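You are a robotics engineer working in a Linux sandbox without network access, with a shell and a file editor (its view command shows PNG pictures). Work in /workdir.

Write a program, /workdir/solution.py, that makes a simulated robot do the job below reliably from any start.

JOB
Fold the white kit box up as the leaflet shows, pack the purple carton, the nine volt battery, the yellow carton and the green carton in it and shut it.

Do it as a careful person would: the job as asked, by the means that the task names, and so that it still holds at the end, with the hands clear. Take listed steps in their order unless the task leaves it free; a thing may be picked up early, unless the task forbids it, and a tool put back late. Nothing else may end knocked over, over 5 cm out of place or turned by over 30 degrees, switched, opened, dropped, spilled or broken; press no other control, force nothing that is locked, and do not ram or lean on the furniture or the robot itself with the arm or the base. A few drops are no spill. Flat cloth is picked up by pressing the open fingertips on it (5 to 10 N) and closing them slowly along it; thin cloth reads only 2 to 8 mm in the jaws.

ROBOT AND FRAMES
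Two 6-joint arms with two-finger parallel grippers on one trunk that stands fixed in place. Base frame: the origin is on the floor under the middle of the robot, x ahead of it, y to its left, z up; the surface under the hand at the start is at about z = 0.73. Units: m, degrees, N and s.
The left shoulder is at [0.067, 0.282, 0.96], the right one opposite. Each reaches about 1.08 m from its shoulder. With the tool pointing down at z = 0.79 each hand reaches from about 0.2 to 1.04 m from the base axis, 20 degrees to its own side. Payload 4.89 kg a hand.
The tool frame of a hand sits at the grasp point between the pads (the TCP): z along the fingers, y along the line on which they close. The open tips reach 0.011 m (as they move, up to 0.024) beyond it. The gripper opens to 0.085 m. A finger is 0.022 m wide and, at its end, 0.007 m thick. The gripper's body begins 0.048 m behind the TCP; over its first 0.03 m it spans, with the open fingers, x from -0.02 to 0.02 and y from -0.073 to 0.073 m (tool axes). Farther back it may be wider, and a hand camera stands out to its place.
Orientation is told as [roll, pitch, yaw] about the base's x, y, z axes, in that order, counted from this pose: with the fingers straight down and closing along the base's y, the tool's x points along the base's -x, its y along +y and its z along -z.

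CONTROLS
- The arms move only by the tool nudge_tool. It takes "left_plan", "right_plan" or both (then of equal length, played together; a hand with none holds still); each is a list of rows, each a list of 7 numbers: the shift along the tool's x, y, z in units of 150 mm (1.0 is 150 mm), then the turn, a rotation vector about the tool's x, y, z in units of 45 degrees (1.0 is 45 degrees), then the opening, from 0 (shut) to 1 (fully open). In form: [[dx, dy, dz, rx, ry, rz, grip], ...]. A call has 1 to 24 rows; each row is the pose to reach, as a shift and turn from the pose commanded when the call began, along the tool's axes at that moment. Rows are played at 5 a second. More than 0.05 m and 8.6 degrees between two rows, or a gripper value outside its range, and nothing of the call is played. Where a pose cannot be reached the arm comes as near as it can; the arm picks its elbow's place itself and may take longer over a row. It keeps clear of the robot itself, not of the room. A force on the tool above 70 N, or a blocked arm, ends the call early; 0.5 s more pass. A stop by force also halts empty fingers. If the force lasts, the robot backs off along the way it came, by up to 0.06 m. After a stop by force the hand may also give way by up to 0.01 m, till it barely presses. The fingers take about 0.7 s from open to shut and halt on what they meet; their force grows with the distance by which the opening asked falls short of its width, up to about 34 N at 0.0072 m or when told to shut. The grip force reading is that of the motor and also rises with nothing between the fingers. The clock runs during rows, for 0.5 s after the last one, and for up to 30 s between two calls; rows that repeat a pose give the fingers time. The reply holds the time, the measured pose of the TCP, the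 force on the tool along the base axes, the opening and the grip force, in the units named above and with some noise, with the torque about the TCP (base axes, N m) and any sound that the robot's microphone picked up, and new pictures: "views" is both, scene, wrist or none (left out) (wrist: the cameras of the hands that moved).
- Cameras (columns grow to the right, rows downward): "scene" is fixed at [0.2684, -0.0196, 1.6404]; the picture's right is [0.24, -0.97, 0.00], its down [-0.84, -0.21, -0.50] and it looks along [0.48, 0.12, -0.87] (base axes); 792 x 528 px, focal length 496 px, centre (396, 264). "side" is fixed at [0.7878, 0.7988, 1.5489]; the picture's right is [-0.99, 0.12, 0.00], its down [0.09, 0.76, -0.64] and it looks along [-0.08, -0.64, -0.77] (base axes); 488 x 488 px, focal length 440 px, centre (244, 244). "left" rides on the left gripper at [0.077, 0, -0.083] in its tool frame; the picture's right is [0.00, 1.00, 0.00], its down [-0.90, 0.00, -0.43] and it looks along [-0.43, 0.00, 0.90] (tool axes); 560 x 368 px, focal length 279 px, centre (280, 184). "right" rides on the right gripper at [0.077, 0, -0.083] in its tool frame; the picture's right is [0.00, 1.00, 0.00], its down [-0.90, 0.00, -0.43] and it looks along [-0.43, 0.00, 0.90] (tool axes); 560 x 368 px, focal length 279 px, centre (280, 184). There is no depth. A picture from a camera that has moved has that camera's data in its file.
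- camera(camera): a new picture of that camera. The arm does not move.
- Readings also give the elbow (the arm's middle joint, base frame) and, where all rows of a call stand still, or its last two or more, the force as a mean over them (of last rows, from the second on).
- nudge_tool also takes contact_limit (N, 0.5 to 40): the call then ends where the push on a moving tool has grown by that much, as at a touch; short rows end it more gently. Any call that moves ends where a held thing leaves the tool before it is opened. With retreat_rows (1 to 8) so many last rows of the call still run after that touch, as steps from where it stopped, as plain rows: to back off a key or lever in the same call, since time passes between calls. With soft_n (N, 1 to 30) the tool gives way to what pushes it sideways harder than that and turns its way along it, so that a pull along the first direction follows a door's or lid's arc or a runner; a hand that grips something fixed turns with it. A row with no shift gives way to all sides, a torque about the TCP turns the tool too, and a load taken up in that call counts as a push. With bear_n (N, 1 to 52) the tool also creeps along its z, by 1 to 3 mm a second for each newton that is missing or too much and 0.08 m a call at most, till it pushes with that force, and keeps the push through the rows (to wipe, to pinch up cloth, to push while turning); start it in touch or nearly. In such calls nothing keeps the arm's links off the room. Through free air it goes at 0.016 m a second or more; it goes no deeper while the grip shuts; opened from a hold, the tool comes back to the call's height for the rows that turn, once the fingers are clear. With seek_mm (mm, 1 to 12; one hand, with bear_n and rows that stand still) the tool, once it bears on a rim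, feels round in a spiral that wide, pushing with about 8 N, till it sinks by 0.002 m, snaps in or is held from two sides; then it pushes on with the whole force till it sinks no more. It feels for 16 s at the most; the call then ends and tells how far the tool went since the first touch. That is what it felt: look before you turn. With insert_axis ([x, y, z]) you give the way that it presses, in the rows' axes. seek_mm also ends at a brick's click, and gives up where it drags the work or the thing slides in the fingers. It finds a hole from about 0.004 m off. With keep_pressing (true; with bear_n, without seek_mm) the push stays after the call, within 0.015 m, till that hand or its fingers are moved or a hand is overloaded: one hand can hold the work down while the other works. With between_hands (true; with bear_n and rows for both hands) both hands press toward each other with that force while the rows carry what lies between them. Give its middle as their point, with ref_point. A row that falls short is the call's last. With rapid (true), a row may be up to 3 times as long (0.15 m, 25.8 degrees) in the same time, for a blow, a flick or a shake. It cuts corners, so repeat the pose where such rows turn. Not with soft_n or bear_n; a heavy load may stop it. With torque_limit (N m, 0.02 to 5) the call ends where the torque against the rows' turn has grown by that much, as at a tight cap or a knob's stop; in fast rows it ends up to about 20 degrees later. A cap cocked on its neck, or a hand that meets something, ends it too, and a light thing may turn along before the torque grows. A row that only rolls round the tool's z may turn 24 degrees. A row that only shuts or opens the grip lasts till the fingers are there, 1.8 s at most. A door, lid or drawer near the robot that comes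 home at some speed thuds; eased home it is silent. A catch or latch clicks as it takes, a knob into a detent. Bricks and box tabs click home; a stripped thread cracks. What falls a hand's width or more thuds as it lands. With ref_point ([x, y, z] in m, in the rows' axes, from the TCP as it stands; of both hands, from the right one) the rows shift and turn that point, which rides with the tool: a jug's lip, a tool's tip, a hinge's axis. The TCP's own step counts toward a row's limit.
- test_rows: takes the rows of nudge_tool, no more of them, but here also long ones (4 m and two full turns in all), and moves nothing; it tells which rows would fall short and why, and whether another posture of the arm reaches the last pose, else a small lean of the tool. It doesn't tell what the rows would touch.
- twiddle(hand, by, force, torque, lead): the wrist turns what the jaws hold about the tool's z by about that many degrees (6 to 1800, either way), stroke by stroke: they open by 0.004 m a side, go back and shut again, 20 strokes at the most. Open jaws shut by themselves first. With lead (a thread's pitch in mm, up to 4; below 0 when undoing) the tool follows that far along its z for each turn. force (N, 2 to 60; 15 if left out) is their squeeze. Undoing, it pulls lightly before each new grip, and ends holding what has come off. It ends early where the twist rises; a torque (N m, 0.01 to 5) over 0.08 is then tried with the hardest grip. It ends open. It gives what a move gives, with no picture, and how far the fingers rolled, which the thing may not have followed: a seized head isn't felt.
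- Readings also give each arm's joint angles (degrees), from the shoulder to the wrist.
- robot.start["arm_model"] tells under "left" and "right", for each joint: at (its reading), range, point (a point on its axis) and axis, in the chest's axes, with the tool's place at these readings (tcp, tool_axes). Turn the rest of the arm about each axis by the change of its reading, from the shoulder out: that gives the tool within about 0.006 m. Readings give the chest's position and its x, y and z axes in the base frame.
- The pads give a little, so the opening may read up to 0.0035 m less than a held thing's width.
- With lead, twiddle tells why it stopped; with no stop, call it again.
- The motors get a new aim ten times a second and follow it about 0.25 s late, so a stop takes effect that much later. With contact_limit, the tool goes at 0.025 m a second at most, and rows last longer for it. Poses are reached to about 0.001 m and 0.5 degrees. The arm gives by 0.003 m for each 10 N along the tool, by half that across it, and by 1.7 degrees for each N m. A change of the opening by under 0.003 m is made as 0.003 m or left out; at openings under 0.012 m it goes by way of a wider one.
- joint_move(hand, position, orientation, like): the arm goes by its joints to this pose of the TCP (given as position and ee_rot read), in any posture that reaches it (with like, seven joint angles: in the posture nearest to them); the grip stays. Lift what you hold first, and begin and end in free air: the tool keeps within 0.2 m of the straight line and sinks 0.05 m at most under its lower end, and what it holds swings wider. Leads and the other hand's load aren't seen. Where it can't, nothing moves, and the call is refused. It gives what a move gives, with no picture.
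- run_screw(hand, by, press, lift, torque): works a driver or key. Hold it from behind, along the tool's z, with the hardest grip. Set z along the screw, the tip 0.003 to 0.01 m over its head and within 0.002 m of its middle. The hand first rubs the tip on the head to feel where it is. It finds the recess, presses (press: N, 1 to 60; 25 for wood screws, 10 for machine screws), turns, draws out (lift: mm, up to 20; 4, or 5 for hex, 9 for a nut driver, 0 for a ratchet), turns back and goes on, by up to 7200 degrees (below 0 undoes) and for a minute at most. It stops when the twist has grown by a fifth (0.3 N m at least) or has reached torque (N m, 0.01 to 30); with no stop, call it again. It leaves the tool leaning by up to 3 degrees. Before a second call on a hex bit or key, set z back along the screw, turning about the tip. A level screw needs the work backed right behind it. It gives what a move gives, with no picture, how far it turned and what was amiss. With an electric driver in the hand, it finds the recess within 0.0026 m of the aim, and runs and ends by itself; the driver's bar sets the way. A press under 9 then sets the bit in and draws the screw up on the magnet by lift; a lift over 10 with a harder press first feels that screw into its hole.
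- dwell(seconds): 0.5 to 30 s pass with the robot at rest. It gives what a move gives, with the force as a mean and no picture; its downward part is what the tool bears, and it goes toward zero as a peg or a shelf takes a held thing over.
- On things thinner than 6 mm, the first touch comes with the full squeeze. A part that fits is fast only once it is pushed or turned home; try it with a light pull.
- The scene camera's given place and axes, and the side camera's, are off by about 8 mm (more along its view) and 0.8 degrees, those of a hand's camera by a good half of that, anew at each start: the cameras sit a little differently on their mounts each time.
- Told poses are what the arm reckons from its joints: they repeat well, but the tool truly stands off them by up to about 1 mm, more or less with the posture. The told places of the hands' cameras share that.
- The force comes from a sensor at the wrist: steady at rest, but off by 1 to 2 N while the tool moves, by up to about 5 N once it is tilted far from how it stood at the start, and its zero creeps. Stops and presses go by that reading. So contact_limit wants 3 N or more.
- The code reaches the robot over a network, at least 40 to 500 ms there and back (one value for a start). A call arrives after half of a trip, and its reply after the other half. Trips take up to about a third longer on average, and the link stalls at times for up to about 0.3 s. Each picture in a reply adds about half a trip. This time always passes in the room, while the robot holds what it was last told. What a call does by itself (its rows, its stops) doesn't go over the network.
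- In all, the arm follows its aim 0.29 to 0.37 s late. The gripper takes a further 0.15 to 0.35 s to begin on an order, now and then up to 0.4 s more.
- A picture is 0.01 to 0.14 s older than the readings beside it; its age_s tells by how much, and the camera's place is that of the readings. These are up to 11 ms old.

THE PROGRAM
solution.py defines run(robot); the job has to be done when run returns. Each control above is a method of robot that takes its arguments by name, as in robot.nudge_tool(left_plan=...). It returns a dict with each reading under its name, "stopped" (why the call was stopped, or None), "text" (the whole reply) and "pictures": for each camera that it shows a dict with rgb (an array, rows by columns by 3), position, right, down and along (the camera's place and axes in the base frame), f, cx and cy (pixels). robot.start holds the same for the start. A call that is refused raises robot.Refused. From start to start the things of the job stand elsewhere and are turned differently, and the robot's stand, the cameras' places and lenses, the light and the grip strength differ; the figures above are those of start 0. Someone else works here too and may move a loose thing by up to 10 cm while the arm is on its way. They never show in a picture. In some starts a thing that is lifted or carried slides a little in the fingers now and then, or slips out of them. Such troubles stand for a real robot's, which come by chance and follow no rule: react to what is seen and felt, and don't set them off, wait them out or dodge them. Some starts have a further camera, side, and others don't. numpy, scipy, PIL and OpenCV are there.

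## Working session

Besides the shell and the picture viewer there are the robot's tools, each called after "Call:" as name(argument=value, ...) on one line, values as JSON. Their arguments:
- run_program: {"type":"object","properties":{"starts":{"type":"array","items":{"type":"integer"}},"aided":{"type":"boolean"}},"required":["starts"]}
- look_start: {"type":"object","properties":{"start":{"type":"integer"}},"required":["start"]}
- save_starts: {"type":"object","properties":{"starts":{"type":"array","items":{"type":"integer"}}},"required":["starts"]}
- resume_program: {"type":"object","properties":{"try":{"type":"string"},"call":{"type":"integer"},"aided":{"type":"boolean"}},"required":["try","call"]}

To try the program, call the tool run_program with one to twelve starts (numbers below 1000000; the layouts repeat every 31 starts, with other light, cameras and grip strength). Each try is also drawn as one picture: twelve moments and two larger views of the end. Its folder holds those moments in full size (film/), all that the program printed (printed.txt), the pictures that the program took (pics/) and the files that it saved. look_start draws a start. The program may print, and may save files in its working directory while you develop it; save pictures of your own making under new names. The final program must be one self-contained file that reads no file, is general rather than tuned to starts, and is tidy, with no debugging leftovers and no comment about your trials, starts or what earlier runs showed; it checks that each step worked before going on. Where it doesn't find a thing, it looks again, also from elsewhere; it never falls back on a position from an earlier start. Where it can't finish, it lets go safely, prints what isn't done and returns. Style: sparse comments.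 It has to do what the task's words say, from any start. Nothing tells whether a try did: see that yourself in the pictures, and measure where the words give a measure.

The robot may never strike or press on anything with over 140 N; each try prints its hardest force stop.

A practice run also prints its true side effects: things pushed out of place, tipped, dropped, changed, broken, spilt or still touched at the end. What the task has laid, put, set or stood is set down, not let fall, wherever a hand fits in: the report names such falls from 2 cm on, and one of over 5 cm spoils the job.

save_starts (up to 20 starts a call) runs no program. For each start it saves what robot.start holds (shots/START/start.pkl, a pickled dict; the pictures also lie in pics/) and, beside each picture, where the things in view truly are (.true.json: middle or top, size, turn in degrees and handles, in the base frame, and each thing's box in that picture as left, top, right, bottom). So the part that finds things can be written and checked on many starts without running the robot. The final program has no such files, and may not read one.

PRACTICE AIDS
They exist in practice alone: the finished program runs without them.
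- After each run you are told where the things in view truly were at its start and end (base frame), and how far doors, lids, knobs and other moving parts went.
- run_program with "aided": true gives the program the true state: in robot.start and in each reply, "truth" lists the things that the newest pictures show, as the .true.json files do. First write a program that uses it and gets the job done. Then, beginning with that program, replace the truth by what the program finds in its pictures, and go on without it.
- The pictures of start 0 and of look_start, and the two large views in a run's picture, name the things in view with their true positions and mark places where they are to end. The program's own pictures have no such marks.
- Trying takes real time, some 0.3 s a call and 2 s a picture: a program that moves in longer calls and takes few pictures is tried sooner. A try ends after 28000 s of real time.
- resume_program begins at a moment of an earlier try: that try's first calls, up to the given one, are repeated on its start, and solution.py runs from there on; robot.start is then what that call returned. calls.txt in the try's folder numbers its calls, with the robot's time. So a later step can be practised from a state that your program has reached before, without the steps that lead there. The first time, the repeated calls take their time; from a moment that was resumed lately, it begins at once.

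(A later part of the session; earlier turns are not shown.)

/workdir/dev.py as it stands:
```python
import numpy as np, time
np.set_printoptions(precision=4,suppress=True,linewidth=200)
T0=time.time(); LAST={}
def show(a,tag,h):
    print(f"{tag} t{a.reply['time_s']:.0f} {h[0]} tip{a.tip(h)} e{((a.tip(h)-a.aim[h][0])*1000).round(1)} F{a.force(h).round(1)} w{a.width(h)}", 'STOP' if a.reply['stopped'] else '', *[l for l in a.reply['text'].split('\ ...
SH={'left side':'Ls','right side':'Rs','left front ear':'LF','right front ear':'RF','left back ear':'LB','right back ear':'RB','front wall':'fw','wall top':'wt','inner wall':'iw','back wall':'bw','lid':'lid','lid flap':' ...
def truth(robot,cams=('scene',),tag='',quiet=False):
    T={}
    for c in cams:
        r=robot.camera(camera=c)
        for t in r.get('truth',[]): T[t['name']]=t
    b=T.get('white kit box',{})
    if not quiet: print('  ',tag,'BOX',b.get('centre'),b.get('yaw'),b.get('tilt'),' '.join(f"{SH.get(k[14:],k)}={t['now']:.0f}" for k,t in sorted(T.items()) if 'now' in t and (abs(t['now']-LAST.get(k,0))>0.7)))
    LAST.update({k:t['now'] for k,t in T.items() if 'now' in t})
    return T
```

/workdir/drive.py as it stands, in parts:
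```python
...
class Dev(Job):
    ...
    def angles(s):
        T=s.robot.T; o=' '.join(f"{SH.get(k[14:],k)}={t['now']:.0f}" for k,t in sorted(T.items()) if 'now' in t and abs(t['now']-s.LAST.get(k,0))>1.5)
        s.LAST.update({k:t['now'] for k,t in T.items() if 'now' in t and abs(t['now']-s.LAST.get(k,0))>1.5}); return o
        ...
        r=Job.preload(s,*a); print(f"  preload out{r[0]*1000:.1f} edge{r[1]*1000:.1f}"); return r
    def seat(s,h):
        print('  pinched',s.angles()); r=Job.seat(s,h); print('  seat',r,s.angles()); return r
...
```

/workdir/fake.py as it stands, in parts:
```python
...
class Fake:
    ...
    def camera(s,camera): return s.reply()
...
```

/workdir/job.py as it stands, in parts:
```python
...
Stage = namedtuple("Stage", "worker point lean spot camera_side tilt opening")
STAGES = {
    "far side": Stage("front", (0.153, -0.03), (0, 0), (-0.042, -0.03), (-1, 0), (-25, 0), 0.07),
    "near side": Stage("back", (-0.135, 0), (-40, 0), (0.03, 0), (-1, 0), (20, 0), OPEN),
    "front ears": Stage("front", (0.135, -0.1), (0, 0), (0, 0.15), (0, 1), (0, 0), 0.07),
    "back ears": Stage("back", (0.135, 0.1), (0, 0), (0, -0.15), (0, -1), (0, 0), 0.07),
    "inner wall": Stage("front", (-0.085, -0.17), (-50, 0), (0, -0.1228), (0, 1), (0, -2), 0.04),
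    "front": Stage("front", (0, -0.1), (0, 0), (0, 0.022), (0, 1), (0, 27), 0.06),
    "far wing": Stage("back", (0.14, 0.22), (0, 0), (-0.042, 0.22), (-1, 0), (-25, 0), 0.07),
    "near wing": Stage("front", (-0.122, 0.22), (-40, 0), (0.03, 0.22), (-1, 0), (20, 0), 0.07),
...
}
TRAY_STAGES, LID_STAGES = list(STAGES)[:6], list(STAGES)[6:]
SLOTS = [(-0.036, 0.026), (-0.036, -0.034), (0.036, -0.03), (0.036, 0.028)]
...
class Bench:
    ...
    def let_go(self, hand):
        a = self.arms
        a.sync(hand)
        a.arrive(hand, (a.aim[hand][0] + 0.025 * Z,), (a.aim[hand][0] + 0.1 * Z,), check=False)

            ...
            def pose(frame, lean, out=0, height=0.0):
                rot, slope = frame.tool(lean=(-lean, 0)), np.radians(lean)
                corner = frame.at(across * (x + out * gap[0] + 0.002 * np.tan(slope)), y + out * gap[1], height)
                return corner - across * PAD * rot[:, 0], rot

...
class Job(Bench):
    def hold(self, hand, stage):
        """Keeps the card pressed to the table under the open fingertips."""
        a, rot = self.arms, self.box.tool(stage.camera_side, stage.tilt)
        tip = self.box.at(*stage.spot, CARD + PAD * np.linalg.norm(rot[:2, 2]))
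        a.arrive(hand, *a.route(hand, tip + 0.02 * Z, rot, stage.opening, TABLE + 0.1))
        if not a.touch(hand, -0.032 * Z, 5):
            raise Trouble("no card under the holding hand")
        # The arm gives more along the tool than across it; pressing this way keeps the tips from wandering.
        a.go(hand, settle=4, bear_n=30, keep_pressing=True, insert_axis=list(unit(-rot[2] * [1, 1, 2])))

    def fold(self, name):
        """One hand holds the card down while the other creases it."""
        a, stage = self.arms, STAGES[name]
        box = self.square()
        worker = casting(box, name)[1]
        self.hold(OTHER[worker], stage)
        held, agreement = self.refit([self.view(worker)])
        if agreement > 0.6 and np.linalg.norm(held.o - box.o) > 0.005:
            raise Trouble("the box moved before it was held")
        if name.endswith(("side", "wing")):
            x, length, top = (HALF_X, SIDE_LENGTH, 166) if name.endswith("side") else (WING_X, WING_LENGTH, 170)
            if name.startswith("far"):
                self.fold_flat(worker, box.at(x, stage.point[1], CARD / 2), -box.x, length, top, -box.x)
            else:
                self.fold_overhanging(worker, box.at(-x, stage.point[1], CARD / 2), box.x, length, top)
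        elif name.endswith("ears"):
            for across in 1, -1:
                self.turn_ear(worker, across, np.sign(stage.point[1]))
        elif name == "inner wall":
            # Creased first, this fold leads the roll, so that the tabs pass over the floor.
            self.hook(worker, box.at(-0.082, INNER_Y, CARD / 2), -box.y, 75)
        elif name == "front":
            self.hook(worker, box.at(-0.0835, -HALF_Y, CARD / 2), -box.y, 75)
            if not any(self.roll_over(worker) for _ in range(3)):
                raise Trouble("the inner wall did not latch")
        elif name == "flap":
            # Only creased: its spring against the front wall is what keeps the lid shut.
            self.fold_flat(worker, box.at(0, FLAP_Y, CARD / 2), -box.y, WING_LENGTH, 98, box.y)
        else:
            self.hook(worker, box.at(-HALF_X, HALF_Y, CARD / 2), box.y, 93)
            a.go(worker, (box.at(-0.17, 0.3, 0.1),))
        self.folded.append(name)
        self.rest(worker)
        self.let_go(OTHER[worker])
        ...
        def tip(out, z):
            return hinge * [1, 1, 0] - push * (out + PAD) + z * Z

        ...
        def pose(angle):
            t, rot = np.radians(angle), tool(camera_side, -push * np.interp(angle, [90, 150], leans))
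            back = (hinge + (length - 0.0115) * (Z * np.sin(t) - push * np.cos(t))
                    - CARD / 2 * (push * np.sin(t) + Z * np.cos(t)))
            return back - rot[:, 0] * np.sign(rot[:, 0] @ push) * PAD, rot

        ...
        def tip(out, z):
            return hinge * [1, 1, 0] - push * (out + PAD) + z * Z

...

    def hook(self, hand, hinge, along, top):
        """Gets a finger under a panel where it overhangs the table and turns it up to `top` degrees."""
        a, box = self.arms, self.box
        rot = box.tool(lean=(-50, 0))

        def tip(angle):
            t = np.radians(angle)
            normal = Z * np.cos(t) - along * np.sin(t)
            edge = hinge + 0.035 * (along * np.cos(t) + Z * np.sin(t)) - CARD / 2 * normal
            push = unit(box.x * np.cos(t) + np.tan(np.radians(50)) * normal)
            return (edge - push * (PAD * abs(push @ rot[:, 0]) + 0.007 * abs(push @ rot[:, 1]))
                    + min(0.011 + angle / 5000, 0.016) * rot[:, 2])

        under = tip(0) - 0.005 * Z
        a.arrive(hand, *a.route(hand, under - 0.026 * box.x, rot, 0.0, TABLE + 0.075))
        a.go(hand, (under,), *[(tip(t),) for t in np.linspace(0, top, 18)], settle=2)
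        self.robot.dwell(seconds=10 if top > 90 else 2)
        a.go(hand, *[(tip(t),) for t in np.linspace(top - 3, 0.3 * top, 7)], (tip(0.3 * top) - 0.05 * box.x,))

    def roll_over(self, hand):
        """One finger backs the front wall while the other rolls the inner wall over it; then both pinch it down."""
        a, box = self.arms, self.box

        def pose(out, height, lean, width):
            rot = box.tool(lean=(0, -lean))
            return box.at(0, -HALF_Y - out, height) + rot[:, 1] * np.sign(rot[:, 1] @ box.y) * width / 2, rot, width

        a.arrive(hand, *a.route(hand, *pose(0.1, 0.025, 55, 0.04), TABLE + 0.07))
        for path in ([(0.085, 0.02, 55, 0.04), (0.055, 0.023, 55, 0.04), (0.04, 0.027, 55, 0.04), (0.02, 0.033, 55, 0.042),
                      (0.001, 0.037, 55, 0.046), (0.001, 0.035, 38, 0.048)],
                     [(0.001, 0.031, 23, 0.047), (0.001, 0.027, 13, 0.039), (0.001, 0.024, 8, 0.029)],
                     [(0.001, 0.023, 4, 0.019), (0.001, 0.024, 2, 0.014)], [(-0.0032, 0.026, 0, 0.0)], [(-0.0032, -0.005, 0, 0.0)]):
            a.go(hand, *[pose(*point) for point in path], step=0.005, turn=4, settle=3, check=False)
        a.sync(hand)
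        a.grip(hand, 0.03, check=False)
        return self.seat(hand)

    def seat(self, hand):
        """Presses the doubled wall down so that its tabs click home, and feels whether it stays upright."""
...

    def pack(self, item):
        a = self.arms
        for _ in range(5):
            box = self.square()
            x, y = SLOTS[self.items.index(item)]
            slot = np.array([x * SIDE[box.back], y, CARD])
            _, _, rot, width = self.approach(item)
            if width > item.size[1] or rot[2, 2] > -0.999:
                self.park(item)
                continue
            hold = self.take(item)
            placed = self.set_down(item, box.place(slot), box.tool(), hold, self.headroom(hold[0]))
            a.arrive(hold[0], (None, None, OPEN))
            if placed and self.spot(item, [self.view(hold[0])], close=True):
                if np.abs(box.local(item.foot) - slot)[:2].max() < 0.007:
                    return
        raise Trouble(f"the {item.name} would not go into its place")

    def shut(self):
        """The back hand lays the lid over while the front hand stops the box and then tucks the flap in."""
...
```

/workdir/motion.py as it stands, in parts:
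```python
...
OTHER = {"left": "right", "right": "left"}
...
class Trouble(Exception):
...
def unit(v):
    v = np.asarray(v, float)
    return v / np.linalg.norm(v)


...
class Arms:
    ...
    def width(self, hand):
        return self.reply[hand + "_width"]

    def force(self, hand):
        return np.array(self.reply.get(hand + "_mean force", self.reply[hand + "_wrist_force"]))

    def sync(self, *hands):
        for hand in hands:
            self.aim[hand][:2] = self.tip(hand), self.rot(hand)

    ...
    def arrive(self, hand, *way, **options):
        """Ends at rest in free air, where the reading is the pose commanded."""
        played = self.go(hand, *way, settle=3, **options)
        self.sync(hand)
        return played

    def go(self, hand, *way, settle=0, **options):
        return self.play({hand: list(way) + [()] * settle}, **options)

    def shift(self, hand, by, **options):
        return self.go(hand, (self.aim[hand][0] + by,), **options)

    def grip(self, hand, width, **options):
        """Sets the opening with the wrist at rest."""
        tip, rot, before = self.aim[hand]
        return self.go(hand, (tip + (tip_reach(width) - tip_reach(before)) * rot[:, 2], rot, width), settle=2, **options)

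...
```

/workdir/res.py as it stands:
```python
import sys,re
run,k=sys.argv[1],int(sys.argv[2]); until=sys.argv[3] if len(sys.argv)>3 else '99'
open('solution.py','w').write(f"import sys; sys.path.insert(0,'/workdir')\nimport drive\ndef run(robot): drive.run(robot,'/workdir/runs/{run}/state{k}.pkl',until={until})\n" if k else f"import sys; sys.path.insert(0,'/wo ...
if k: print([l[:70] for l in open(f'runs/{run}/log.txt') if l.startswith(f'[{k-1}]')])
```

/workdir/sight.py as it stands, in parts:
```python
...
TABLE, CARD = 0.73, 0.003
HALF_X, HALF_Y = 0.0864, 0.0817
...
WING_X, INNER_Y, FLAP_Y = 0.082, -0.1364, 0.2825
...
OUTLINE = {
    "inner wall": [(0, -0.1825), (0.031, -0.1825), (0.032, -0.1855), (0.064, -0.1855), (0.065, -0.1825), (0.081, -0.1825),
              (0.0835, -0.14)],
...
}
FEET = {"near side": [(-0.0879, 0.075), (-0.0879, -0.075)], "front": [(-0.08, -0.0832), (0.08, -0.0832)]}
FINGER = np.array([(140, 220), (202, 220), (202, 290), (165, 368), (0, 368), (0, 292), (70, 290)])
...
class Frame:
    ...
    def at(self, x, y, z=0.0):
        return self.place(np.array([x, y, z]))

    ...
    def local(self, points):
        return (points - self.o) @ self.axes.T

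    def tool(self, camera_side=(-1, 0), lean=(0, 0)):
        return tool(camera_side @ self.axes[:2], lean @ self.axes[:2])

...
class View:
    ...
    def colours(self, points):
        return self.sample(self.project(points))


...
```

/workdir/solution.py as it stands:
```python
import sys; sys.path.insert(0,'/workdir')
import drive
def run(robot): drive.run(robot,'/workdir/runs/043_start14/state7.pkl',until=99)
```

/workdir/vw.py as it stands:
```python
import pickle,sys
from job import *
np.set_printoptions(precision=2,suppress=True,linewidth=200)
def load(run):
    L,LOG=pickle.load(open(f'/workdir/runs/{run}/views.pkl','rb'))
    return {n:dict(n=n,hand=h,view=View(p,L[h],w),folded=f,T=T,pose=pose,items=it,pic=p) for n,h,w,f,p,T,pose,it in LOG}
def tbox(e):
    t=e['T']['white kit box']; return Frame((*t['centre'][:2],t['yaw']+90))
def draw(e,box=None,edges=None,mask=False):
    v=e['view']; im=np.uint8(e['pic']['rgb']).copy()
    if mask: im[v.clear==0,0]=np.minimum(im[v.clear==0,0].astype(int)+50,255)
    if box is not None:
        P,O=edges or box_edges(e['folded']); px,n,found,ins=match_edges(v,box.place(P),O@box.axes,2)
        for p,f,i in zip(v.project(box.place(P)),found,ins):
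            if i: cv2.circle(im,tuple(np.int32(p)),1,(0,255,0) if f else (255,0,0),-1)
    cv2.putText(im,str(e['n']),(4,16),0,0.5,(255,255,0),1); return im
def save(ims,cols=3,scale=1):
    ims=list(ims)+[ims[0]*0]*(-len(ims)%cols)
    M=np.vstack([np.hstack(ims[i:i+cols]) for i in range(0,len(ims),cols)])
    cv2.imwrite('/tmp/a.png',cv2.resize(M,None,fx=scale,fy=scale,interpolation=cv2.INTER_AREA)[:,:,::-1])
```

Call:
resume_program(try="043_start14", call=171, aided=true)

```text
start 14: the program ran to its end; ended at 872 s after 190 calls; force stops 0; side effects: none; picture: runs/045_start14/film.png
truly, at the start (base frame, m): white kit box middle [0.783, -0.067, 0.731], turned 0.0 degrees; purple carton middle [0.755, 0.301, 0.738], turned 124.0 degrees; white kit box inside top [0.783, -0.065, 0.733], turned 0.0 degrees; nine volt battery middle [0.935, 0.329, 0.739], turned -139.0 degrees; yellow carton middle [0.729, -0.305, 0.74], turned 39.0 degrees; green carton middle [0.946, -0.368, 0.739], turned 58.0 degrees; white kit box left lid wing middle [0.683, 0.143, 0.731], turned to 0.0 degrees (shut 90.0, open 0.0); white kit box lid flap middle [0.784, 0.235, 0.731], turned to 0.0 degrees (shut 90.0, open 0.0); white kit box lid middle [0.783, 0.139, 0.731], turned to 0.0 degrees (shut 90.0, open 0.0); white kit box left back ear middle [0.673, 0.039, 0.731], turned to 0.0 degrees (shut 90.0, open 0.0); white kit box inner wall middle [0.783, -0.227, 0.731], turned to 0.0 degrees (shut 90.0, open 0.0); white kit box wall top middle [0.783, -0.2, 0.731], turned to -0.0 degrees (shut 90.0, open 0.0); white kit box back wall middle [0.783, 0.039, 0.731], turned to -0.0 degrees (shut 90.0, open 0.0); white kit box left front ear middle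 [0.672, -0.174, 0.731], turned to -0.0 degrees (shut 90.0, open 0.0); white kit box front wall middle [0.783, -0.173, 0.731], turned to -0.0 degrees (shut 90.0, open 0.0); white kit box right lid wing middle [0.884, 0.142, 0.731], turned to 0.0 degrees (shut 90.0, open 0.0)
truly, at the end (base frame, m): white kit box middle [0.701, -0.057, 0.732], turned -1.0 degrees; purple carton middle [0.763, 0.333, 0.738], turned 123.0 degrees; white kit box inside top [0.701, -0.055, 0.733], turned -1.0 degrees; nine volt battery middle [0.935, 0.329, 0.739], turned -139.0 degrees; yellow carton middle [0.78, -0.312, 0.74], turned 39.0 degrees; green carton middle [0.946, -0.368, 0.739], turned 58.0 degrees; white kit box right back ear middle [0.761, 0.017, 0.755], turned to 97.1 degrees (shut 90.0, open 0.0); white kit box left back ear middle [0.643, 0.019, 0.755], turned to 96.8 degrees (shut 90.0, open 0.0); white kit box inner wall middle [0.699, -0.146, 0.784], turned to 73.8 degrees (shut 90.0, open 0.0); white kit box wall top middle [0.699, -0.168, 0.773], turned to 34.3 degrees (shut 90.0, open 0.0); white kit box right side middle [0.787, -0.058, 0.756], turned to 91.3 degrees (shut 90.0, open 0.0); white kit box left side middle [0.615, -0.055, 0.756], turned to 91.5 degrees (shut 90.0, open 0.0); white kit box back wall middle [0.703, 0.049, 0.732], turned to -0.0 degrees (shut 90.0, open 0.0); white kit box front wall middle [0.699, -0.153, 0.751], turned to 51.8 degrees (shut 90.0, open 0.0); white kit box right front ear middle [0.756, -0.137, 0.755], turned to 88.4 degrees (shut 90.0, open 0.0); white kit box left front ear middle [0.643, -0.135, 0.755], turned to 88.5 degrees (shut 90.0, open 0.0)
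truly, parts that move: white kit box left lid wing turns from 90 (shut) to 0 (open) degrees: 0 at the start, 0 to 0 on the way, -0 at the end; white kit box lid flap turns from 90 (shut) to 0 (open) degrees: 0 at the start, 0 to 0 on the way, 0 at the end; white kit box lid turns from 90 (shut) to 0 (open) degrees: 0 at the start, 0 to 0.1 on the way, -0 at the end; white kit box left back ear turns from 90 (shut) to 0 (open) degrees: 0 at the start, -70.7 to 163.6 on the way, 96.8 at the end; white kit box inner wall turns from 90 (shut) to 0 (open) degrees: 0 at the start, 0 to 126.9 on the way, 73.8 at the end; white kit box wall top turns from 90 (shut) to 0 (open) degrees: -0 at the start, -0 to 60.7 on the way, 34.3 at the end; white kit box back wall turns from 90 (shut) to 0 (open) degrees: -0 at the start, -0.1 to 0.2 on the way, -0 at the end; white kit box left front ear turns from 90 (shut) to 0 (open) degrees: -0 at the start, -70.7 to 151.8 on the way, 88.5 at the end
ended at step 7 False
```

```bash
cd /workdir && cut -c1-200 runs/045_start14/log.txt | head -12; tail -2 runs/045_start14/log.txt | cut -c1-200
```

```text
  #174 loc2 ag0.97 err[-0.2 -0.2] 0.0 off[ 0.2 -0.7] 0.0 iw=39 LF=80 Ls=88 RF=82
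  #178 loc1 ag0.50 err[  0.7 -24.8] 0.0 off[ 0.2 23.9] 0.0 LB=97 RB=98 Rs=88
  hook fw=45 LF=81 Ls=84 Rs=86
  pinched fw=90 iw=116 LF=90 Ls=88 RF=90 Rs=88 wt=49
  seat False fw=52 iw=72 LF=87 Ls=90 RF=87 Rs=90 wt=29
  pinched fw=89 iw=115 LF=90 RF=90 wt=50
  seat False fw=52 iw=73 LF=88 RF=88 wt=31
  pinched fw=89 iw=115 LF=90 RF=90 wt=50
  seat False fw=52 iw=73 LF=88 RF=88 wt=32
Trying to fold the front: the inner wall did not latch.
  #233 loc2 ag0.97 err[ 0.5 -0.1] 0.3 off[8.4 1.1] 6.3 
  tow
Trying to fold the front: the inner wall did not latch.
[7] fold the front FAILED call 361 t872 F37 
```

```bash
cd /workdir && cat > ed.py <<'EOF'
class F:
    def __init__(s,p): s.p=p; s.s=open(p).read()
    def sub(s,a,b,n=1):
        assert a in s.s,a
        s.s=s.s.replace(a,b,n); open(s.p,'w').write(s.s)
    def cut(s,a,b,new):
        i=s.s.index(a); k=s.s.index(b,i); s.s=s.s[:i]+new+s.s[k:]; open(s.p,'w').write(s.s)
EOF
python - <<'EOF'
from ed import F
f=F('job.py')
f.cut('''    "inner wall": Stage(''','''    "far wing"''','''    "inner crease": Stage("front", (-0.085, -0.17), (-50, 0), (0, -0.1228), (0, 1), (0, -2), 0.04),
    "front wall": Stage("front", (-0.085, -0.117), (-50, 0), (0, 0.022), (0, 1), (0, 27), 0.06),
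    "inner wall": Stage("front", (-0.045, -0.08), (0, 0), (0, 0.022), (0, 1), (0, 27), 0.06),
''')
f.sub("list(STAGES)[:6], list(STAGES)[6:]","list(STAGES)[:7], list(STAGES)[7:]")
f.sub("agreement > 0.6 and np","agreement > 0.75 and np")
f.cut('''        elif name == "inner wall":''','''        elif name == "flap"''','''        elif name == "inner crease":
            # Creased first, this fold leads the roll, so that the tabs pass over the floor.
            self.hook(worker, box.at(-0.082, INNER_Y, CARD / 2), -box.y, 75)
        elif name == "front wall":
            self.hook(worker, box.at(-0.0835, -HALF_Y, CARD / 2), -box.y, 75)
        elif name == "inner wall":
            self.roll_over(worker, stage.point[0])
            self.latch(worker)
''')
f.sub("def roll_over(self, hand):","def roll_over(self, hand, x):")
f.sub("then both pinch it down.","then both pinch it shut.")
f.sub("return box.at(0, -HALF_Y - out, height) + rot","return box.at(x, -HALF_Y - out, height) + rot")
f.cut("        for path in ([(0.085","    def pack",'''        for path in ([(0.055, 0.023, 55, 0.04), (0.04, 0.027, 55, 0.04), (0.02, 0.033, 55, 0.042), (0.001, 0.037, 55, 0.046)],
                     [(0.001, 0.035, 38, 0.048), (0.001, 0.031, 23, 0.047), (0.001, 0.027, 13, 0.039), (0.001, 0.024, 8, 0.029)],
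                     [(0.001, 0.023, 4, 0.019), (0.001, 0.024, 2, 0.014)], [(-0.0032, 0.026, 0, 0.0)]):
            a.go(hand, *[pose(*point) for point in path], step=0.005, turn=4, settle=3, check=False)

    def latch(self, hand):
        """The other hand presses on the pinched wall till its tabs are home; this one then feels if it stays upright."""
        a, box, other = self.arms, self.box, OTHER[hand]
        rot, top = box.tool((0, 1), (0, 20)), box.at(0.06, -0.0775, 0.06)
        self.let_go(other)
        a.arrive(other, (top + 0.03 * Z, rot, 0.0), (top,), step=0.015)
        self.bear(other, 40)
        a.shift(hand, -0.022 * Z, step=0.004, settle=3, check=False)
        a.sync(hand)
        a.grip(hand, 0.03, check=False)
        self.bear(other, 35)
        a.sync(other)
        a.arrive(other, (top + 0.02 * Z,), (box.at(0, 0.1, 0.1),), step=0.02, check=False)
        a.arrive(hand, (a.aim[hand][0] + 0.08 * Z,), (box.at(0, -0.145, 0.08), box.tool(), 0.0), (box.at(0, -0.145, 0.042),))
        free = a.force(hand)
        a.go(hand, (box.at(0, -0.096, 0.042),), step=0.008, settle=3)
        leaning = (free - a.force(hand)) @ box.y > 1.0
        a.go(hand, (box.at(0, -0.145, 0.042),))
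        if leaning:
            raise Trouble("the inner wall did not latch")

''')
f.cut("        # The arm gives more","    def fold(",'''        self.bear(hand, 30)

    def bear(self, hand, force):
        # The arm gives more along the tool than across it; pressing this way keeps the tips from wandering.
        way = unit(-self.arms.aim[hand][1][2] * [1, 1, 2])
        self.arms.go(hand, settle=6, bear_n=force, keep_pressing=True, insert_axis=list(way))

''')
f=F('sight.py')
f.sub('"inner wall": [(0, -0.1825)','"inner crease": [(0, -0.1825)')
f.sub('"front": [(-0.08, -0.0832)','"inner wall": [(-0.08, -0.0832)')
f=F('drive.py')
f.cut("    def seat(s,h):","    def hook",'''    def bear(s,h,f):
        Job.bear(s,h,f)
        if f>30: s.robot.camera(camera='scene'); print('  bear',f,s.box.local(s.arms.tip(h))*1000,s.arms.force(h),s.angles(),*s.robot.heard); s.robot.heard.clear()
    def latch(s,h):
        s.robot.camera(camera='scene'); print('  pinched',s.arms.width(h),s.angles()); Job.latch(s,h)
''')
import pickle,job
k,n,st,aim=pickle.load(open('runs/043_start14/state7.pkl','rb')); st['folded'][-1]='inner crease'; pickle.dump((k,n,st,aim),open('runs/043_start14/state7.pkl','wb'))
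EOF
python dry.py "(0,20,21)" some | cut -c1-200; python res.py 043_start14 7
```

```text
--- start 0 home [ 0.61   0.113 45.   ] lid [ 0.546  0.05  45.   ] in way ['g'] r15 l15 r15 l15 l15 r15 r15 r15 l15 l15 l15
the front wall arm(0.019, 'upper', 'w3') grip(0.102, 'link', 'link') reach L0.067 R0.197 q6 159 q5 41 low 0.044 trunk 0.169
the inner wall arm(-0.033, 'w2', 'w3') grip(-0.003, 'link', 'blk') reach L0.067 R0.229 q6 134 q5 69 low 0.044 trunk 0.212
d the far wing arm(0.101, 'w3', 'w3') grip(0.019, 'blk', 'cam') reach L0.135 R0.013 q6 133 q5 65 low 0.050 trunk 0.190
 the near wing arm(0.101, 'w3', 'w3') grip(0.019, 'blk', 'cam') reach L0.135 R0.011 q6 130 q5 54 low 0.024 trunk 0.190
fold the flap arm(0.072, 'w2', 'w2') grip(0.046, 'blk', 'blk') reach L0.135 R0.016 q6 135 q5 70 low 0.051 trunk 0.190
fold the back arm(0.132, 'w3', 'w3') grip(0.066, 'link', 'link') reach L0.135 R0.150 q6 130 q5 42 low 0.135 trunk 0.190
time 908
--- start 20 home [ 7.5e-01  5.8e-02 -9.0e+01] lid [ 7.5e-01  5.8e-02 -9.0e+01] in way ['p', 'y'] l15 r15 l15 r15 r15 l15 l15 r15 l15 r15 r15
the inner wall arm(0.034, 'w2', 'w3') grip(-0.003, 'blk', 'link') reach L0.184 R0.039 q6 81 q5 35 low 0.025 trunk 0.450
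time 870
--- start 21 home [ 6.51e-01 -5.80e-02  9.00e+01] lid [ 6.51e-01 -5.80e-02  9.00e+01] in way ['p', 'y'] r15 l15 r15 l15 r15 r15 r15 l15 r15 l15 l15
the inner wall arm(0.034, 'w3', 'w2') grip(-0.003, 'link', 'blk') reach L0.121 R0.277 q6 84 q5 35 low 0.025 trunk 0.415
time 874
['[6] fold the inner wall ok call 171 t390 F31 \n']
```

```bash
cd /workdir && python - <<'EOF'
from ed import F
f=F('job.py')
f.sub("            rot = box.tool(lean=(0, -lean))\n","            rot = box.tool(lean=(0.4 * lean - 22, -lean))\n")
f.sub('''(-0.045, -0.08), (0, 0), (0, 0.022)''','''(-0.035, -0.08), (-22, 0), (0, 0.022)''')
f.sub("box.tool((0, 1), (0, 20)), box.at(0.06, -0.0775, 0.06)","box.tool((0, 1), (0, 20)), box.at(0.055, -0.0775, 0.061)")
EOF
python dry.py "(0,20,21)" some | cut -c1-200 | grep -v "wing\|flap\|back"
```

```text
--- start 0 home [ 0.61   0.113 45.   ] lid [ 0.546  0.05  45.   ] in way ['g'] r15 l15 r15 l15 l15 r15 r15 r15 l15 l15 l15
the front wall arm(0.019, 'upper', 'w3') grip(0.102, 'link', 'link') reach L0.067 R0.197 q6 159 q5 41 low 0.044 trunk 0.169
time 908
--- start 20 home [ 7.5e-01  5.8e-02 -9.0e+01] lid [ 7.5e-01  5.8e-02 -9.0e+01] in way ['p', 'y'] l15 r15 l15 r15 r15 l15 l15 r15 l15 r15 r15
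time 871
--- start 21 home [ 6.51e-01 -5.80e-02  9.00e+01] lid [ 6.51e-01 -5.80e-02  9.00e+01] in way ['p', 'y'] r15 l15 r15 l15 r15 r15 r15 l15 r15 l15 l15
time 874
```

Call:
resume_program(try="043_start14", call=171, aided=true)

```text
start 14: the program ran to its end; ended at 627 s after 103 calls; force stops 0; side effects: none; picture: runs/046_start14/film.png
truly, at the start (base frame, m): white kit box middle [0.783, -0.067, 0.731], turned 0.0 degrees; purple carton middle [0.755, 0.301, 0.738], turned 124.0 degrees; white kit box inside top [0.783, -0.065, 0.733], turned 0.0 degrees; nine volt battery middle [0.935, 0.329, 0.739], turned -139.0 degrees; yellow carton middle [0.729, -0.305, 0.74], turned 39.0 degrees; green carton middle [0.946, -0.368, 0.739], turned 58.0 degrees; white kit box left lid wing middle [0.683, 0.143, 0.731], turned to 0.0 degrees (shut 90.0, open 0.0); white kit box lid flap middle [0.784, 0.235, 0.731], turned to 0.0 degrees (shut 90.0, open 0.0); white kit box lid middle [0.783, 0.139, 0.731], turned to 0.0 degrees (shut 90.0, open 0.0); white kit box left back ear middle [0.673, 0.039, 0.731], turned to 0.0 degrees (shut 90.0, open 0.0); white kit box inner wall middle [0.783, -0.227, 0.731], turned to 0.0 degrees (shut 90.0, open 0.0); white kit box wall top middle [0.783, -0.2, 0.731], turned to -0.0 degrees (shut 90.0, open 0.0); white kit box back wall middle [0.783, 0.039, 0.731], turned to -0.0 degrees (shut 90.0, open 0.0); white kit box left front ear middle [0.672, -0.174, 0.731], turned to -0.0 degrees (shut 90.0, open 0.0); white kit box front wall middle [0.783, -0.173, 0.731], turned to -0.0 degrees (shut 90.0, open 0.0); white kit box right lid wing middle [0.884, 0.142, 0.731], turned to 0.0 degrees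 (shut 90.0, open 0.0)
truly, at the end (base frame, m): white kit box middle [0.705, -0.062, 0.732], turned -1.0 degrees; purple carton middle [0.763, 0.333, 0.738], turned 123.0 degrees; white kit box inside top [0.705, -0.06, 0.733], turned -1.0 degrees; nine volt battery middle [0.935, 0.329, 0.739], turned -139.0 degrees; yellow carton middle [0.78, -0.312, 0.74], turned 39.0 degrees; green carton middle [0.946, -0.368, 0.739], turned 58.0 degrees; white kit box wall top middle [0.703, -0.14, 0.779], turned to 95.1 degrees (shut 90.0, open 0.0); white kit box front wall middle [0.703, -0.143, 0.756], turned to 89.5 degrees (shut 90.0, open 0.0); white kit box inner wall middle [0.703, -0.137, 0.755], turned to 85.4 degrees (shut 90.0, open 0.0); white kit box left front ear middle [0.646, -0.139, 0.756], turned to 89.6 degrees (shut 90.0, open 0.0); white kit box right front ear middle [0.761, -0.141, 0.756], turned to 89.6 degrees (shut 90.0, open 0.0); white kit box left back ear middle [0.647, 0.014, 0.756], turned to 97.0 degrees (shut 90.0, open 0.0); white kit box right back ear middle [0.766, 0.012, 0.756], turned to 97.4 degrees (shut 90.0, open 0.0); white kit box left side middle [0.618, -0.06, 0.756], turned to 89.8 degrees (shut 90.0, open 0.0); white kit box back wall middle [0.707, 0.044, 0.732], turned to -0.0 degrees (shut 90.0, open 0.0); white kit box right side middle [0.792, -0.063, 0.756], turned to 89.8 degrees (shut 90.0, open 0.0)
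truly, parts that move: white kit box left lid wing turns from 90 (shut) to 0 (open) degrees: 0 at the start, 0 to 0 on the way, -0 at the end; white kit box lid flap turns from 90 (shut) to 0 (open) degrees: 0 at the start, 0 to 0 on the way, 0 at the end; white kit box lid turns from 90 (shut) to 0 (open) degrees: 0 at the start, 0 to 0 on the way, 0 at the end; white kit box left back ear turns from 90 (shut) to 0 (open) degrees: 0 at the start, 0 to 97.1 on the way, 97 at the end; white kit box inner wall turns from 90 (shut) to 0 (open) degrees: 0 at the start, 0 to 124.6 on the way, 85.4 at the end; white kit box wall top turns from 90 (shut) to 0 (open) degrees: -0 at the start, -0 to 95.2 on the way, 95.1 at the end; white kit box back wall turns from 90 (shut) to 0 (open) degrees: -0 at the start, -2 to 0.3 on the way, -0 at the end; white kit box left front ear turns from 90 (shut) to 0 (open) degrees: -0 at the start, -0 to 90.4 on the way, 89.6 at the end
ended at step 8 False
```

```bash
cd /workdir && cut -c1-220 runs/046_start14/log.txt | head -30
```

```text
  #174 loc2 ag0.97 err[-0.  -0.2] -0.0 off[ 0.  -0.7] -0.0 iw=39 LF=80 Ls=88 RF=82
  #178 loc1 ag0.50 err[  0.5 -23.1] 0.1 off[ 0.4 22.2] 0.1 LB=97 RB=98 Rs=88
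  hook fw=46 LF=82 Ls=84 Rs=86
[7] fold the front wall ok call 185 t424 F32 
  #188 loc2 ag0.97 err[ 0.4 -0.2] 0.1 off[ 2.6 -2.7] 1.1 
  #192 loc1 ag0.51 err[  1.1 -14.2] 0.4 off[ 2.5 11.2] 1.4 
  pinched 0.0116 fw=91 iw=123 LF=90 Ls=87 RF=90 wt=51
  bear 40 [ 55.4 -80.2  53.9] [-5.1  7.3 21.9] iw=119 Rs=88 wt=60
  bear 35 [ 58.8 -83.5  50.2] [ 0.6  3.3 35.8] bw=-2 iw=85 Ls=90 Rs=90 wt=95 205: click, click
Trying to fold the inner wall: the right hand fell short of its aim.
  #215 loc2 ag0.97 err[0.4 0.4] 0.2 off[ 4.5 -5.3] -0.8 bw=-0
  tow
  #223 loc2 ag0.97 err[ 0.2 -0.2] -0.0 off[-0.3  1.3] -0.0 wt=93
  #227 loc1 ag0.48 err[-0.  -2.6] -0.1 off[-0.   3.7] -0.1 
  pinched 0.0095 iw=88
  bear 40 [ 55.7 -80.8  51.7] [-4.8  7.  21.3] 
  bear 35 [ 57.  -82.1  51.7] [-4.1  4.7 35.2] iw=85 wt=95
Trying to fold the inner wall: the right hand fell short of its aim.
  #250 loc2 ag0.97 err[ 0.4 -0.2] 0.4 off[ 3.6 -0.7] -0.6 
  #254 loc1 ag0.48 err[  0.4 -21.9] 0.3 off[ 3.8 21. ] -0.7 wt=93
  pinched 0.0095 iw=88
  bear 40 [ 56.1 -80.2  51.6] [-4.9  6.5 20.3] 
  bear 35 [ 57.5 -81.9  51.5] [-4.8  6.  35.3] iw=85 wt=95
Trying to fold the inner wall: the right hand fell short of its aim.
[8] fold the inner wall FAILED call 274 t627 F41 
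```

```bash
cd /workdir && python - <<'EOF'
from ed import F
f=F('job.py')
f.sub('''        a.shift(hand, -0.022 * Z, step=0.004, settle=3, check=False)
        a.sync(hand)
        a.grip(hand, 0.03, check=False)
        self.bear(other, 35)
''','''        a.shift(hand, -0.016 * Z, step=0.004, settle=3, check=False)
        a.grip(hand, 0.03, check=False)
        self.bear(other, 25)
''')
f.sub("self.arms.go(hand, settle=6, bear_n=force","self.arms.go(hand, settle=12, bear_n=force")
f=F('drive.py')
f.sub("if f>30:","if f!=30:")
EOF
```

```text
(no output)
```

Call:
resume_program(try="043_start14", call=171, aided=true)

```text
start 14: the program ran to its end; ended at 940 s after 257 calls; force stops 1, the hardest at 70 N; side effects: none; picture: runs/047_start14/film.png
truly, at the start (base frame, m): white kit box middle [0.783, -0.067, 0.731], turned 0.0 degrees; purple carton middle [0.755, 0.301, 0.738], turned 124.0 degrees; white kit box inside top [0.783, -0.065, 0.733], turned 0.0 degrees; nine volt battery middle [0.935, 0.329, 0.739], turned -139.0 degrees; yellow carton middle [0.729, -0.305, 0.74], turned 39.0 degrees; green carton middle [0.946, -0.368, 0.739], turned 58.0 degrees; white kit box left lid wing middle [0.683, 0.143, 0.731], turned to 0.0 degrees (shut 90.0, open 0.0); white kit box lid flap middle [0.784, 0.235, 0.731], turned to 0.0 degrees (shut 90.0, open 0.0); white kit box lid middle [0.783, 0.139, 0.731], turned to 0.0 degrees (shut 90.0, open 0.0); white kit box left back ear middle [0.673, 0.039, 0.731], turned to 0.0 degrees (shut 90.0, open 0.0); white kit box inner wall middle [0.783, -0.227, 0.731], turned to 0.0 degrees (shut 90.0, open 0.0); white kit box wall top middle [0.783, -0.2, 0.731], turned to -0.0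 degrees (shut 90.0, open 0.0); white kit box back wall middle [0.783, 0.039, 0.731], turned to -0.0 degrees (shut 90.0, open 0.0); white kit box left front ear middle [0.672, -0.174, 0.731], turned to -0.0 degrees (shut 90.0, open 0.0); white kit box front wall middle [0.783, -0.173, 0.731], turned to -0.0 degrees (shut 90.0, open 0.0); white kit box right lid wing middle [0.884, 0.142, 0.731], turned to 0.0 degrees (shut 90.0, open 0.0)
truly, at the end (base frame, m): white kit box middle [0.727, -0.058, 0.731], turned 0.0 degrees; purple carton middle [0.695, -0.034, 0.741], turned -180.0 degrees; white kit box inside top [0.727, -0.057, 0.733], turned 0.0 degrees; nine volt battery middle [0.935, 0.329, 0.739], turned -139.0 degrees; yellow carton middle [0.78, -0.312, 0.74], turned 39.0 degrees; green carton middle [0.946, -0.368, 0.739], turned 58.0 degrees; white kit box left back ear middle [0.667, 0.016, 0.756], turned to 97.1 degrees (shut 90.0, open 0.0); white kit box left side middle [0.641, -0.059, 0.756], turned to 89.8 degrees (shut 90.0, open 0.0); white kit box back wall middle [0.727, 0.041, 0.747], turned to 41.0 degrees (shut 90.0, open 0.0); white kit box wall top middle [0.728, -0.137, 0.779], turned to 93.2 degrees (shut 90.0, open 0.0); white kit box right back ear middle [0.787, 0.017, 0.756], turned to 97.4 degrees (shut 90.0, open 0.0); white kit box inner wall middle [0.728, -0.133, 0.755], turned to 86.0 degrees (shut 90.0, open 0.0); white kit box left front ear middle [0.67, -0.137, 0.756], turned to 89.6 degrees (shut 90.0, open 0.0); white kit box front wall middle [0.728, -0.14, 0.756], turned to 89.4 degrees (shut 90.0, open 0.0); white kit box right side middle [0.814, -0.058, 0.756], turned to 89.8 degrees (shut 90.0, open 0.0); white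 kit box left lid wing middle [0.646, 0.108, 0.828], turned to 95.4 degrees (shut 90.0, open 0.0)
truly, parts that move: white kit box left lid wing turns from 90 (shut) to 0 (open) degrees: 0 at the start, 0 to 160.4 on the way, 95.4 at the end; white kit box lid flap turns from 90 (shut) to 0 (open) degrees: 0 at the start, 0 to 96.8 on the way, 50.6 at the end; white kit box lid turns from 90 (shut) to 0 (open) degrees: 0 at the start, -1 to 0.1 on the way, -1 at the end; white kit box left back ear turns from 90 (shut) to 0 (open) degrees: 0 at the start, 0 to 104.1 on the way, 97.1 at the end; white kit box inner wall turns from 90 (shut) to 0 (open) degrees: 0 at the start, 0 to 125.2 on the way, 86 at the end; white kit box wall top turns from 90 (shut) to 0 (open) degrees: -0 at the start, -0 to 95.1 on the way, 93.2 at the end; white kit box back wall turns from 90 (shut) to 0 (open) degrees: -0 at the start, -1.8 to 91 on the way, 41 at the end; white kit box left front ear turns from 90 (shut) to 0 (open) degrees: -0 at the start, -0 to 90.3 on the way, 89.6 at the end
ended at step 15 True
```

```bash
cd /workdir; grep -v "loc1\|preload" runs/047_start14/log.txt | cut -c1-170 | head -90
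```

```text
  #174 loc2 ag0.97 err[-0.  -0.2] -0.0 off[ 0.  -0.7] -0.0 iw=39 LF=80 Ls=88 RF=82
  hook fw=45 LF=81 Ls=84 Rs=86
[7] fold the front wall ok call 185 t426 F29 
  #188 loc2 ag0.97 err[ 0.4 -0.4] 0.1 off[ 2.6 -2.5] 1.1 
  pinched 0.0136 fw=90 iw=124 LF=90 Ls=87 RF=90 wt=46
  bear 40 [ 55.6 -80.8  54.1] [-7.6  8.8 29.1] iw=118 Rs=88 wt=61
  bear 25 [ 56.8 -81.7  50.9] [-1.8  4.3 26.2] iw=85 Ls=90 Rs=90 wt=95 205: click, click
[8] fold the inner wall ok call 214 t496 F40 wt=93
[9] bring the lid within reach ok call 214 t496 F0 
  #217 loc2 ag0.85 err[ 0.4 -0.2] 0.1 off[ 7.5 -3.7] 0.1 
  tow
  #225 loc2 ag0.85 err[ 0.  -0.1] 0.3 off[-0.  -1.8] 0.3 
Trying to fold the far wing: a move was stopped: stopped in row 4 (right hand): the force on the tool passed its limit at 70 N (the readings are from after the stop); the
  #241 loc2 ag0.85 err[0.2 0. ] 0.2 off[1.8 0.1] 0.2 
[10] fold the far wing ok call 264 t613 F32 236:stopped in row 4 (right hand): the force on the tool passed its limit  Rw=100
  #267 loc2 ag0.82 err[-0.2 -0.5] 0.4 off[3.1 0.6] 0.4 
[11] fold the near wing ok call 280 t663 F32 Lw=96
  #283 loc2 ag0.81 err[ 0.2 -0.6] 0.4 off[2.8 0.7] 0.4 
[12] fold the flap ok call 305 t714 F30 flap=51
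  #308 loc2 ag0.60 err[0.2 0.4] 0.2 off[2.7 0.7] 0.2 
  hook bw=42
[13] fold the back ok call 320 t758 F30 
[14] slide the box wholly onto the table ok call 320 t758 F0 
  #323 loc2 ag0.15 err[116.5 -36. ] 29.8 off[-141.5  -25.3] 28.8 
  #326 loc2 ag0.00 err[ 5.2 -1.6] 1.2 off[-27.3   0.7] 0.2 
  #329 loc2 ag0.00 err[ 5.2 -1.6] 1.2 off[-27.3   0.7] 0.2 
  #332 loc2 ag0.67 err[ 0.2 -0.1] 0.2 off[-22.2  -0.8] -0.8 
  tow
  #340 loc2 ag0.43 err[0.  1.2] -0.0 off[-0.1 -0.1] -0.0 
  #343 loc2 ag0.90 err[0.7 1.1] 0.6 off[-0.7 -0. ] 0.6 
  #346 spot purp [0.765, 0.33] err[ 1.6 -2.8] 0 z-0/0
  #348 spot purp [0.764, 0.331] err[ 0.7 -1.8] -0 z-0/0
  #350 spot purp [0.765, 0.33] err[ 1.5 -2.9] -1 z-0/0
  #352 spot purp [0.764, 0.331] err[ 0.9 -1.5] -0 z-0/0
  #359 spot purp [0.685, -0.029] err[-5.4  3.8] -87 z64/63
  #362 spot purp [0.684, -0.031] err[-12.8   2.2] 86 z16/15
  #368 spot purp [0.701, -0.032] err[-2.9  0.7] -2 z3/3
  #371 loc2 ag0.46 err[0.4 0.5] -0.0 off[-0.4  0.6] -0.0 
  #374 loc2 ag0.90 err[1.2 1.1] 0.3 off[-1.2 -0. ] 0.3 
  #377 spot purp [0.704, -0.032] err[0.3 0.8] 0 z3/3
  #379 spot purp [0.702, -0.032] err[-1.8  0.8] 2 z3/3
  #381 spot purp [0.704, -0.032] err[0.1 0.6] -0 z3/3
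  #383 spot purp [0.702, -0.033] err[-1.7  0.1] 3 z3/3
  #389 spot purp [0.923, -0.195] err[-0.5  1.7] 0 z61/61
  #392 spot purp [0.921, -0.205] err[-3.5 -6.9] 15 z12/12
  #398 spot purp [0.923, -0.19] err[-0.4 -1.1] 1 z-0/0
  #401 loc2 ag0.55 err[ 50.4 -56.7] 0.7 off[-52.1  57.2] 0.7 
  #404 loc2 ag1.00 err[0.6 1.1] 0.3 off[-1.6 -0. ] 0.3 
  #407 spot purp [0.925, -0.189] err[ 1.5 -0.1] 0 z-0/0
  #409 spot purp [0.923, -0.189] err[ 0.3 -0.2] 0 z-0/0
  #411 spot purp [0.924, -0.189] err[1.5 0. ] 0 z-0/0
  #413 spot purp [0.924, -0.189] err[ 0.7 -0.3] 0 z-0/0
  #419 spot purp [0.69, -0.032] err[0.8 0.5] 1 z64/63
  #422 spot purp [0.684, -0.027] err[-4.7  6.4] -90 z15/15
  #428 spot purp [0.696, -0.034] err[0.7 0.3] 0 z3/3
Traceback (most recent call last):
  File "/workdir/drive.py", line 58, in run
    print(f"[{k}] {name} {'ok' if ok else 'FAILED'} call {p.n} t{p.last['time_s']:.0f} F{p.fmax:.0f}",*p.heard,j.angles(),flush=True); p.heard.clear()
                                                                 ~~~~~~^^^^^^^^^^
KeyError: 'time_s'
```

```bash
cd /workdir && python - <<'EOF'
from vw import *
V=load('047_start14')
print([(n,e['hand'][0]) for n,e in V.items()])
ims=[draw(V[n],tbox(V[n])) for n in (322,323,339,340)]+[draw(V[n],mask=True) for n in (352,359,362,368,422)]
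save(ims,3,0.8)
EOF
```

```text
[(173, 'l'), (174, 'r'), (178, 'r'), (187, 'l'), (188, 'r'), (192, 'r'), (216, 'l'), (217, 'r'), (224, 'l'), (225, 'r'), (229, 'l'), (240, 'l'), (241, 'r'), (245, 'l'), (266, 'l'), (267, 'r'), (271, 'r'), (282, 'l'), (283, 'r'), (287, 'l'), (307, 'l'), (308, 'r'), (312, 'l'), (322, 'l'), (323, 'r'), (325, 'l'), (326, 'r'), (328, 'l'), (329, 'r'), (331, 'l'), (332, 'r'), (339, 'l'), (340, 'r'), (342, 'l'), (343, 'r'), (346, 'l'), (348, 'l'), (350, 'l'), (352, 'l'), (359, 'l'), (362, 'l'), (368, 'l'), (370, 'l'), (371, 'r'), (373, 'l'), (374, 'r'), (377, 'r'), (379, 'r'), (381, 'r'), (383, 'r'), (389, 'r'), (392, 'r'), (398, 'r'), (400, 'l'), (401, 'r'), (403, 'l'), (404, 'r'), (407, 'r'), (409, 'r'), (411, 'r'), (413, 'r'), (419, 'r'), (422, 'r'), (428, 'r')]
```

View /tmp/a.png

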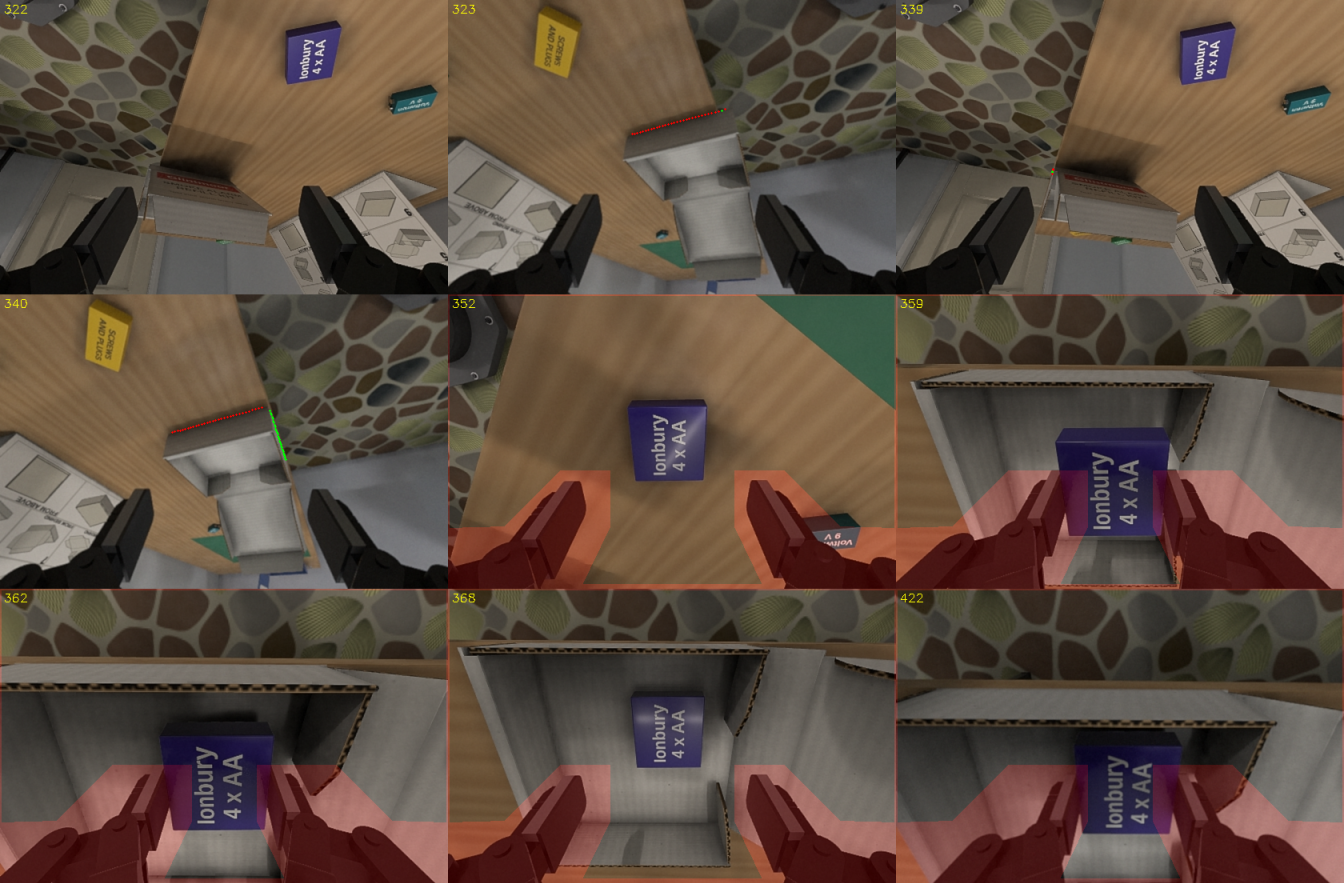

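```bash
cd /workdir && sed -n 226,238p runs/047_start14/calls.txt | tr '\n' ';'; grep -n "preload" runs/047_start14/log.txt; grep -n "Trying" runs/047_start14/log.txt | cut -c1-400; python - <<'EOF'
from vw import *
V=load('047_start14')
for n in (340,323,217):
    e=V[n]; b=tbox(e); v=e['view']
    for name,p in (('front face',(0,-0.0832,0.008)),('near face',(-0.088,0,0.015)),('wood',(0,-0.1,0)),('wood2',(0.16,0,0)),('far inner',(0.085,0,0.04)),('floor',(0,0.05,0.003))):
        c,_=v.colours(np.array([[b.at(*p)]])); print(n,name,c.ravel(),end=' | ')
    print()
S=pickle.load(open('/tmp/surveys.pkl','rb'))
print([(k,(t.wood).round(2).tolist()) for k,(b,t,T) in S.items()])
EOF
```

```text
226 519.2 s nudge_tool;227 522.6 s nudge_tool;228 525.8 s nudge_tool;229 525.9 s camera;230 530.6 s nudge_tool;231 533.6 s nudge_tool;232 535.0 s nudge_tool;233 536.3 s nudge_tool;234 537.6 s nudge_tool;235 540.6 s nudge_tool;236 541.8 s nudge_tool;237 544.8 s nudge_tool;238 547.7 s nudge_tool;16:  preload out35.1 edge40.6
20:  preload out34.9 edge40.4
21:  preload out34.3 edge38.0
28:  preload out32.1 edge39.1
29:  preload out33.7 edge37.8
17:Trying to fold the far wing: a move was stopped: stopped in row 4 (right hand): the force on the tool passed its limit at 70 N (the readings are from after the stop); the commanded pose is now the measured one.
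340 front face [0.41 0.37 0.34] | 340 near face [0.77 0.72 0.67] | 340 wood [0.73 0.6  0.46] | 340 wood2 [0.86 0.69 0.5 ] | 340 far inner [0.95 0.94 0.93] | 340 floor [1.18 1.18 1.18] | 
323 front face [0.37 0.34 0.32] | 323 near face [0.53 0.45 0.37] | 323 wood [0.7  0.57 0.43] | 323 wood2 [0.82 0.66 0.48] | 323 far inner [0.91 0.9  0.88] | 323 floor [1.13 1.14 1.13] | 
217 front face [0.35 0.32 0.29] | 217 near face [0.72 0.71 0.7 ] | 217 wood [0.61 0.5  0.38] | 217 wood2 [0.77 0.61 0.44] | 217 far inner [0.85 0.84 0.82] | 217 floor [1.07 1.06 1.06] | 
[(0, [0.8199999928474426, 0.6600000262260437, 0.49000000953674316]), (3, [0.7799999713897705, 0.6299999952316284, 0.4699999988079071]), (8, [0.8199999928474426, 0.6700000166893005, 0.5]), (11, [0.8100000023841858, 0.6499999761581421, 0.47999998927116394]), (17, [0.8500000238418579, 0.6899999976158142, 0.5099999904632568]), (20, [0.8100000023841858, 0.6600000262260437, 0.47999998927116394]), (21, [0.8100000023841858, 0.6600000262260437, 0.49000000953674316]), (25, [0.8100000023841858, 0.6600000262260437, 0.49000000953674316]), (29, [0.7900000214576721, 0.6299999952316284, 0.46000000834465027])]
```

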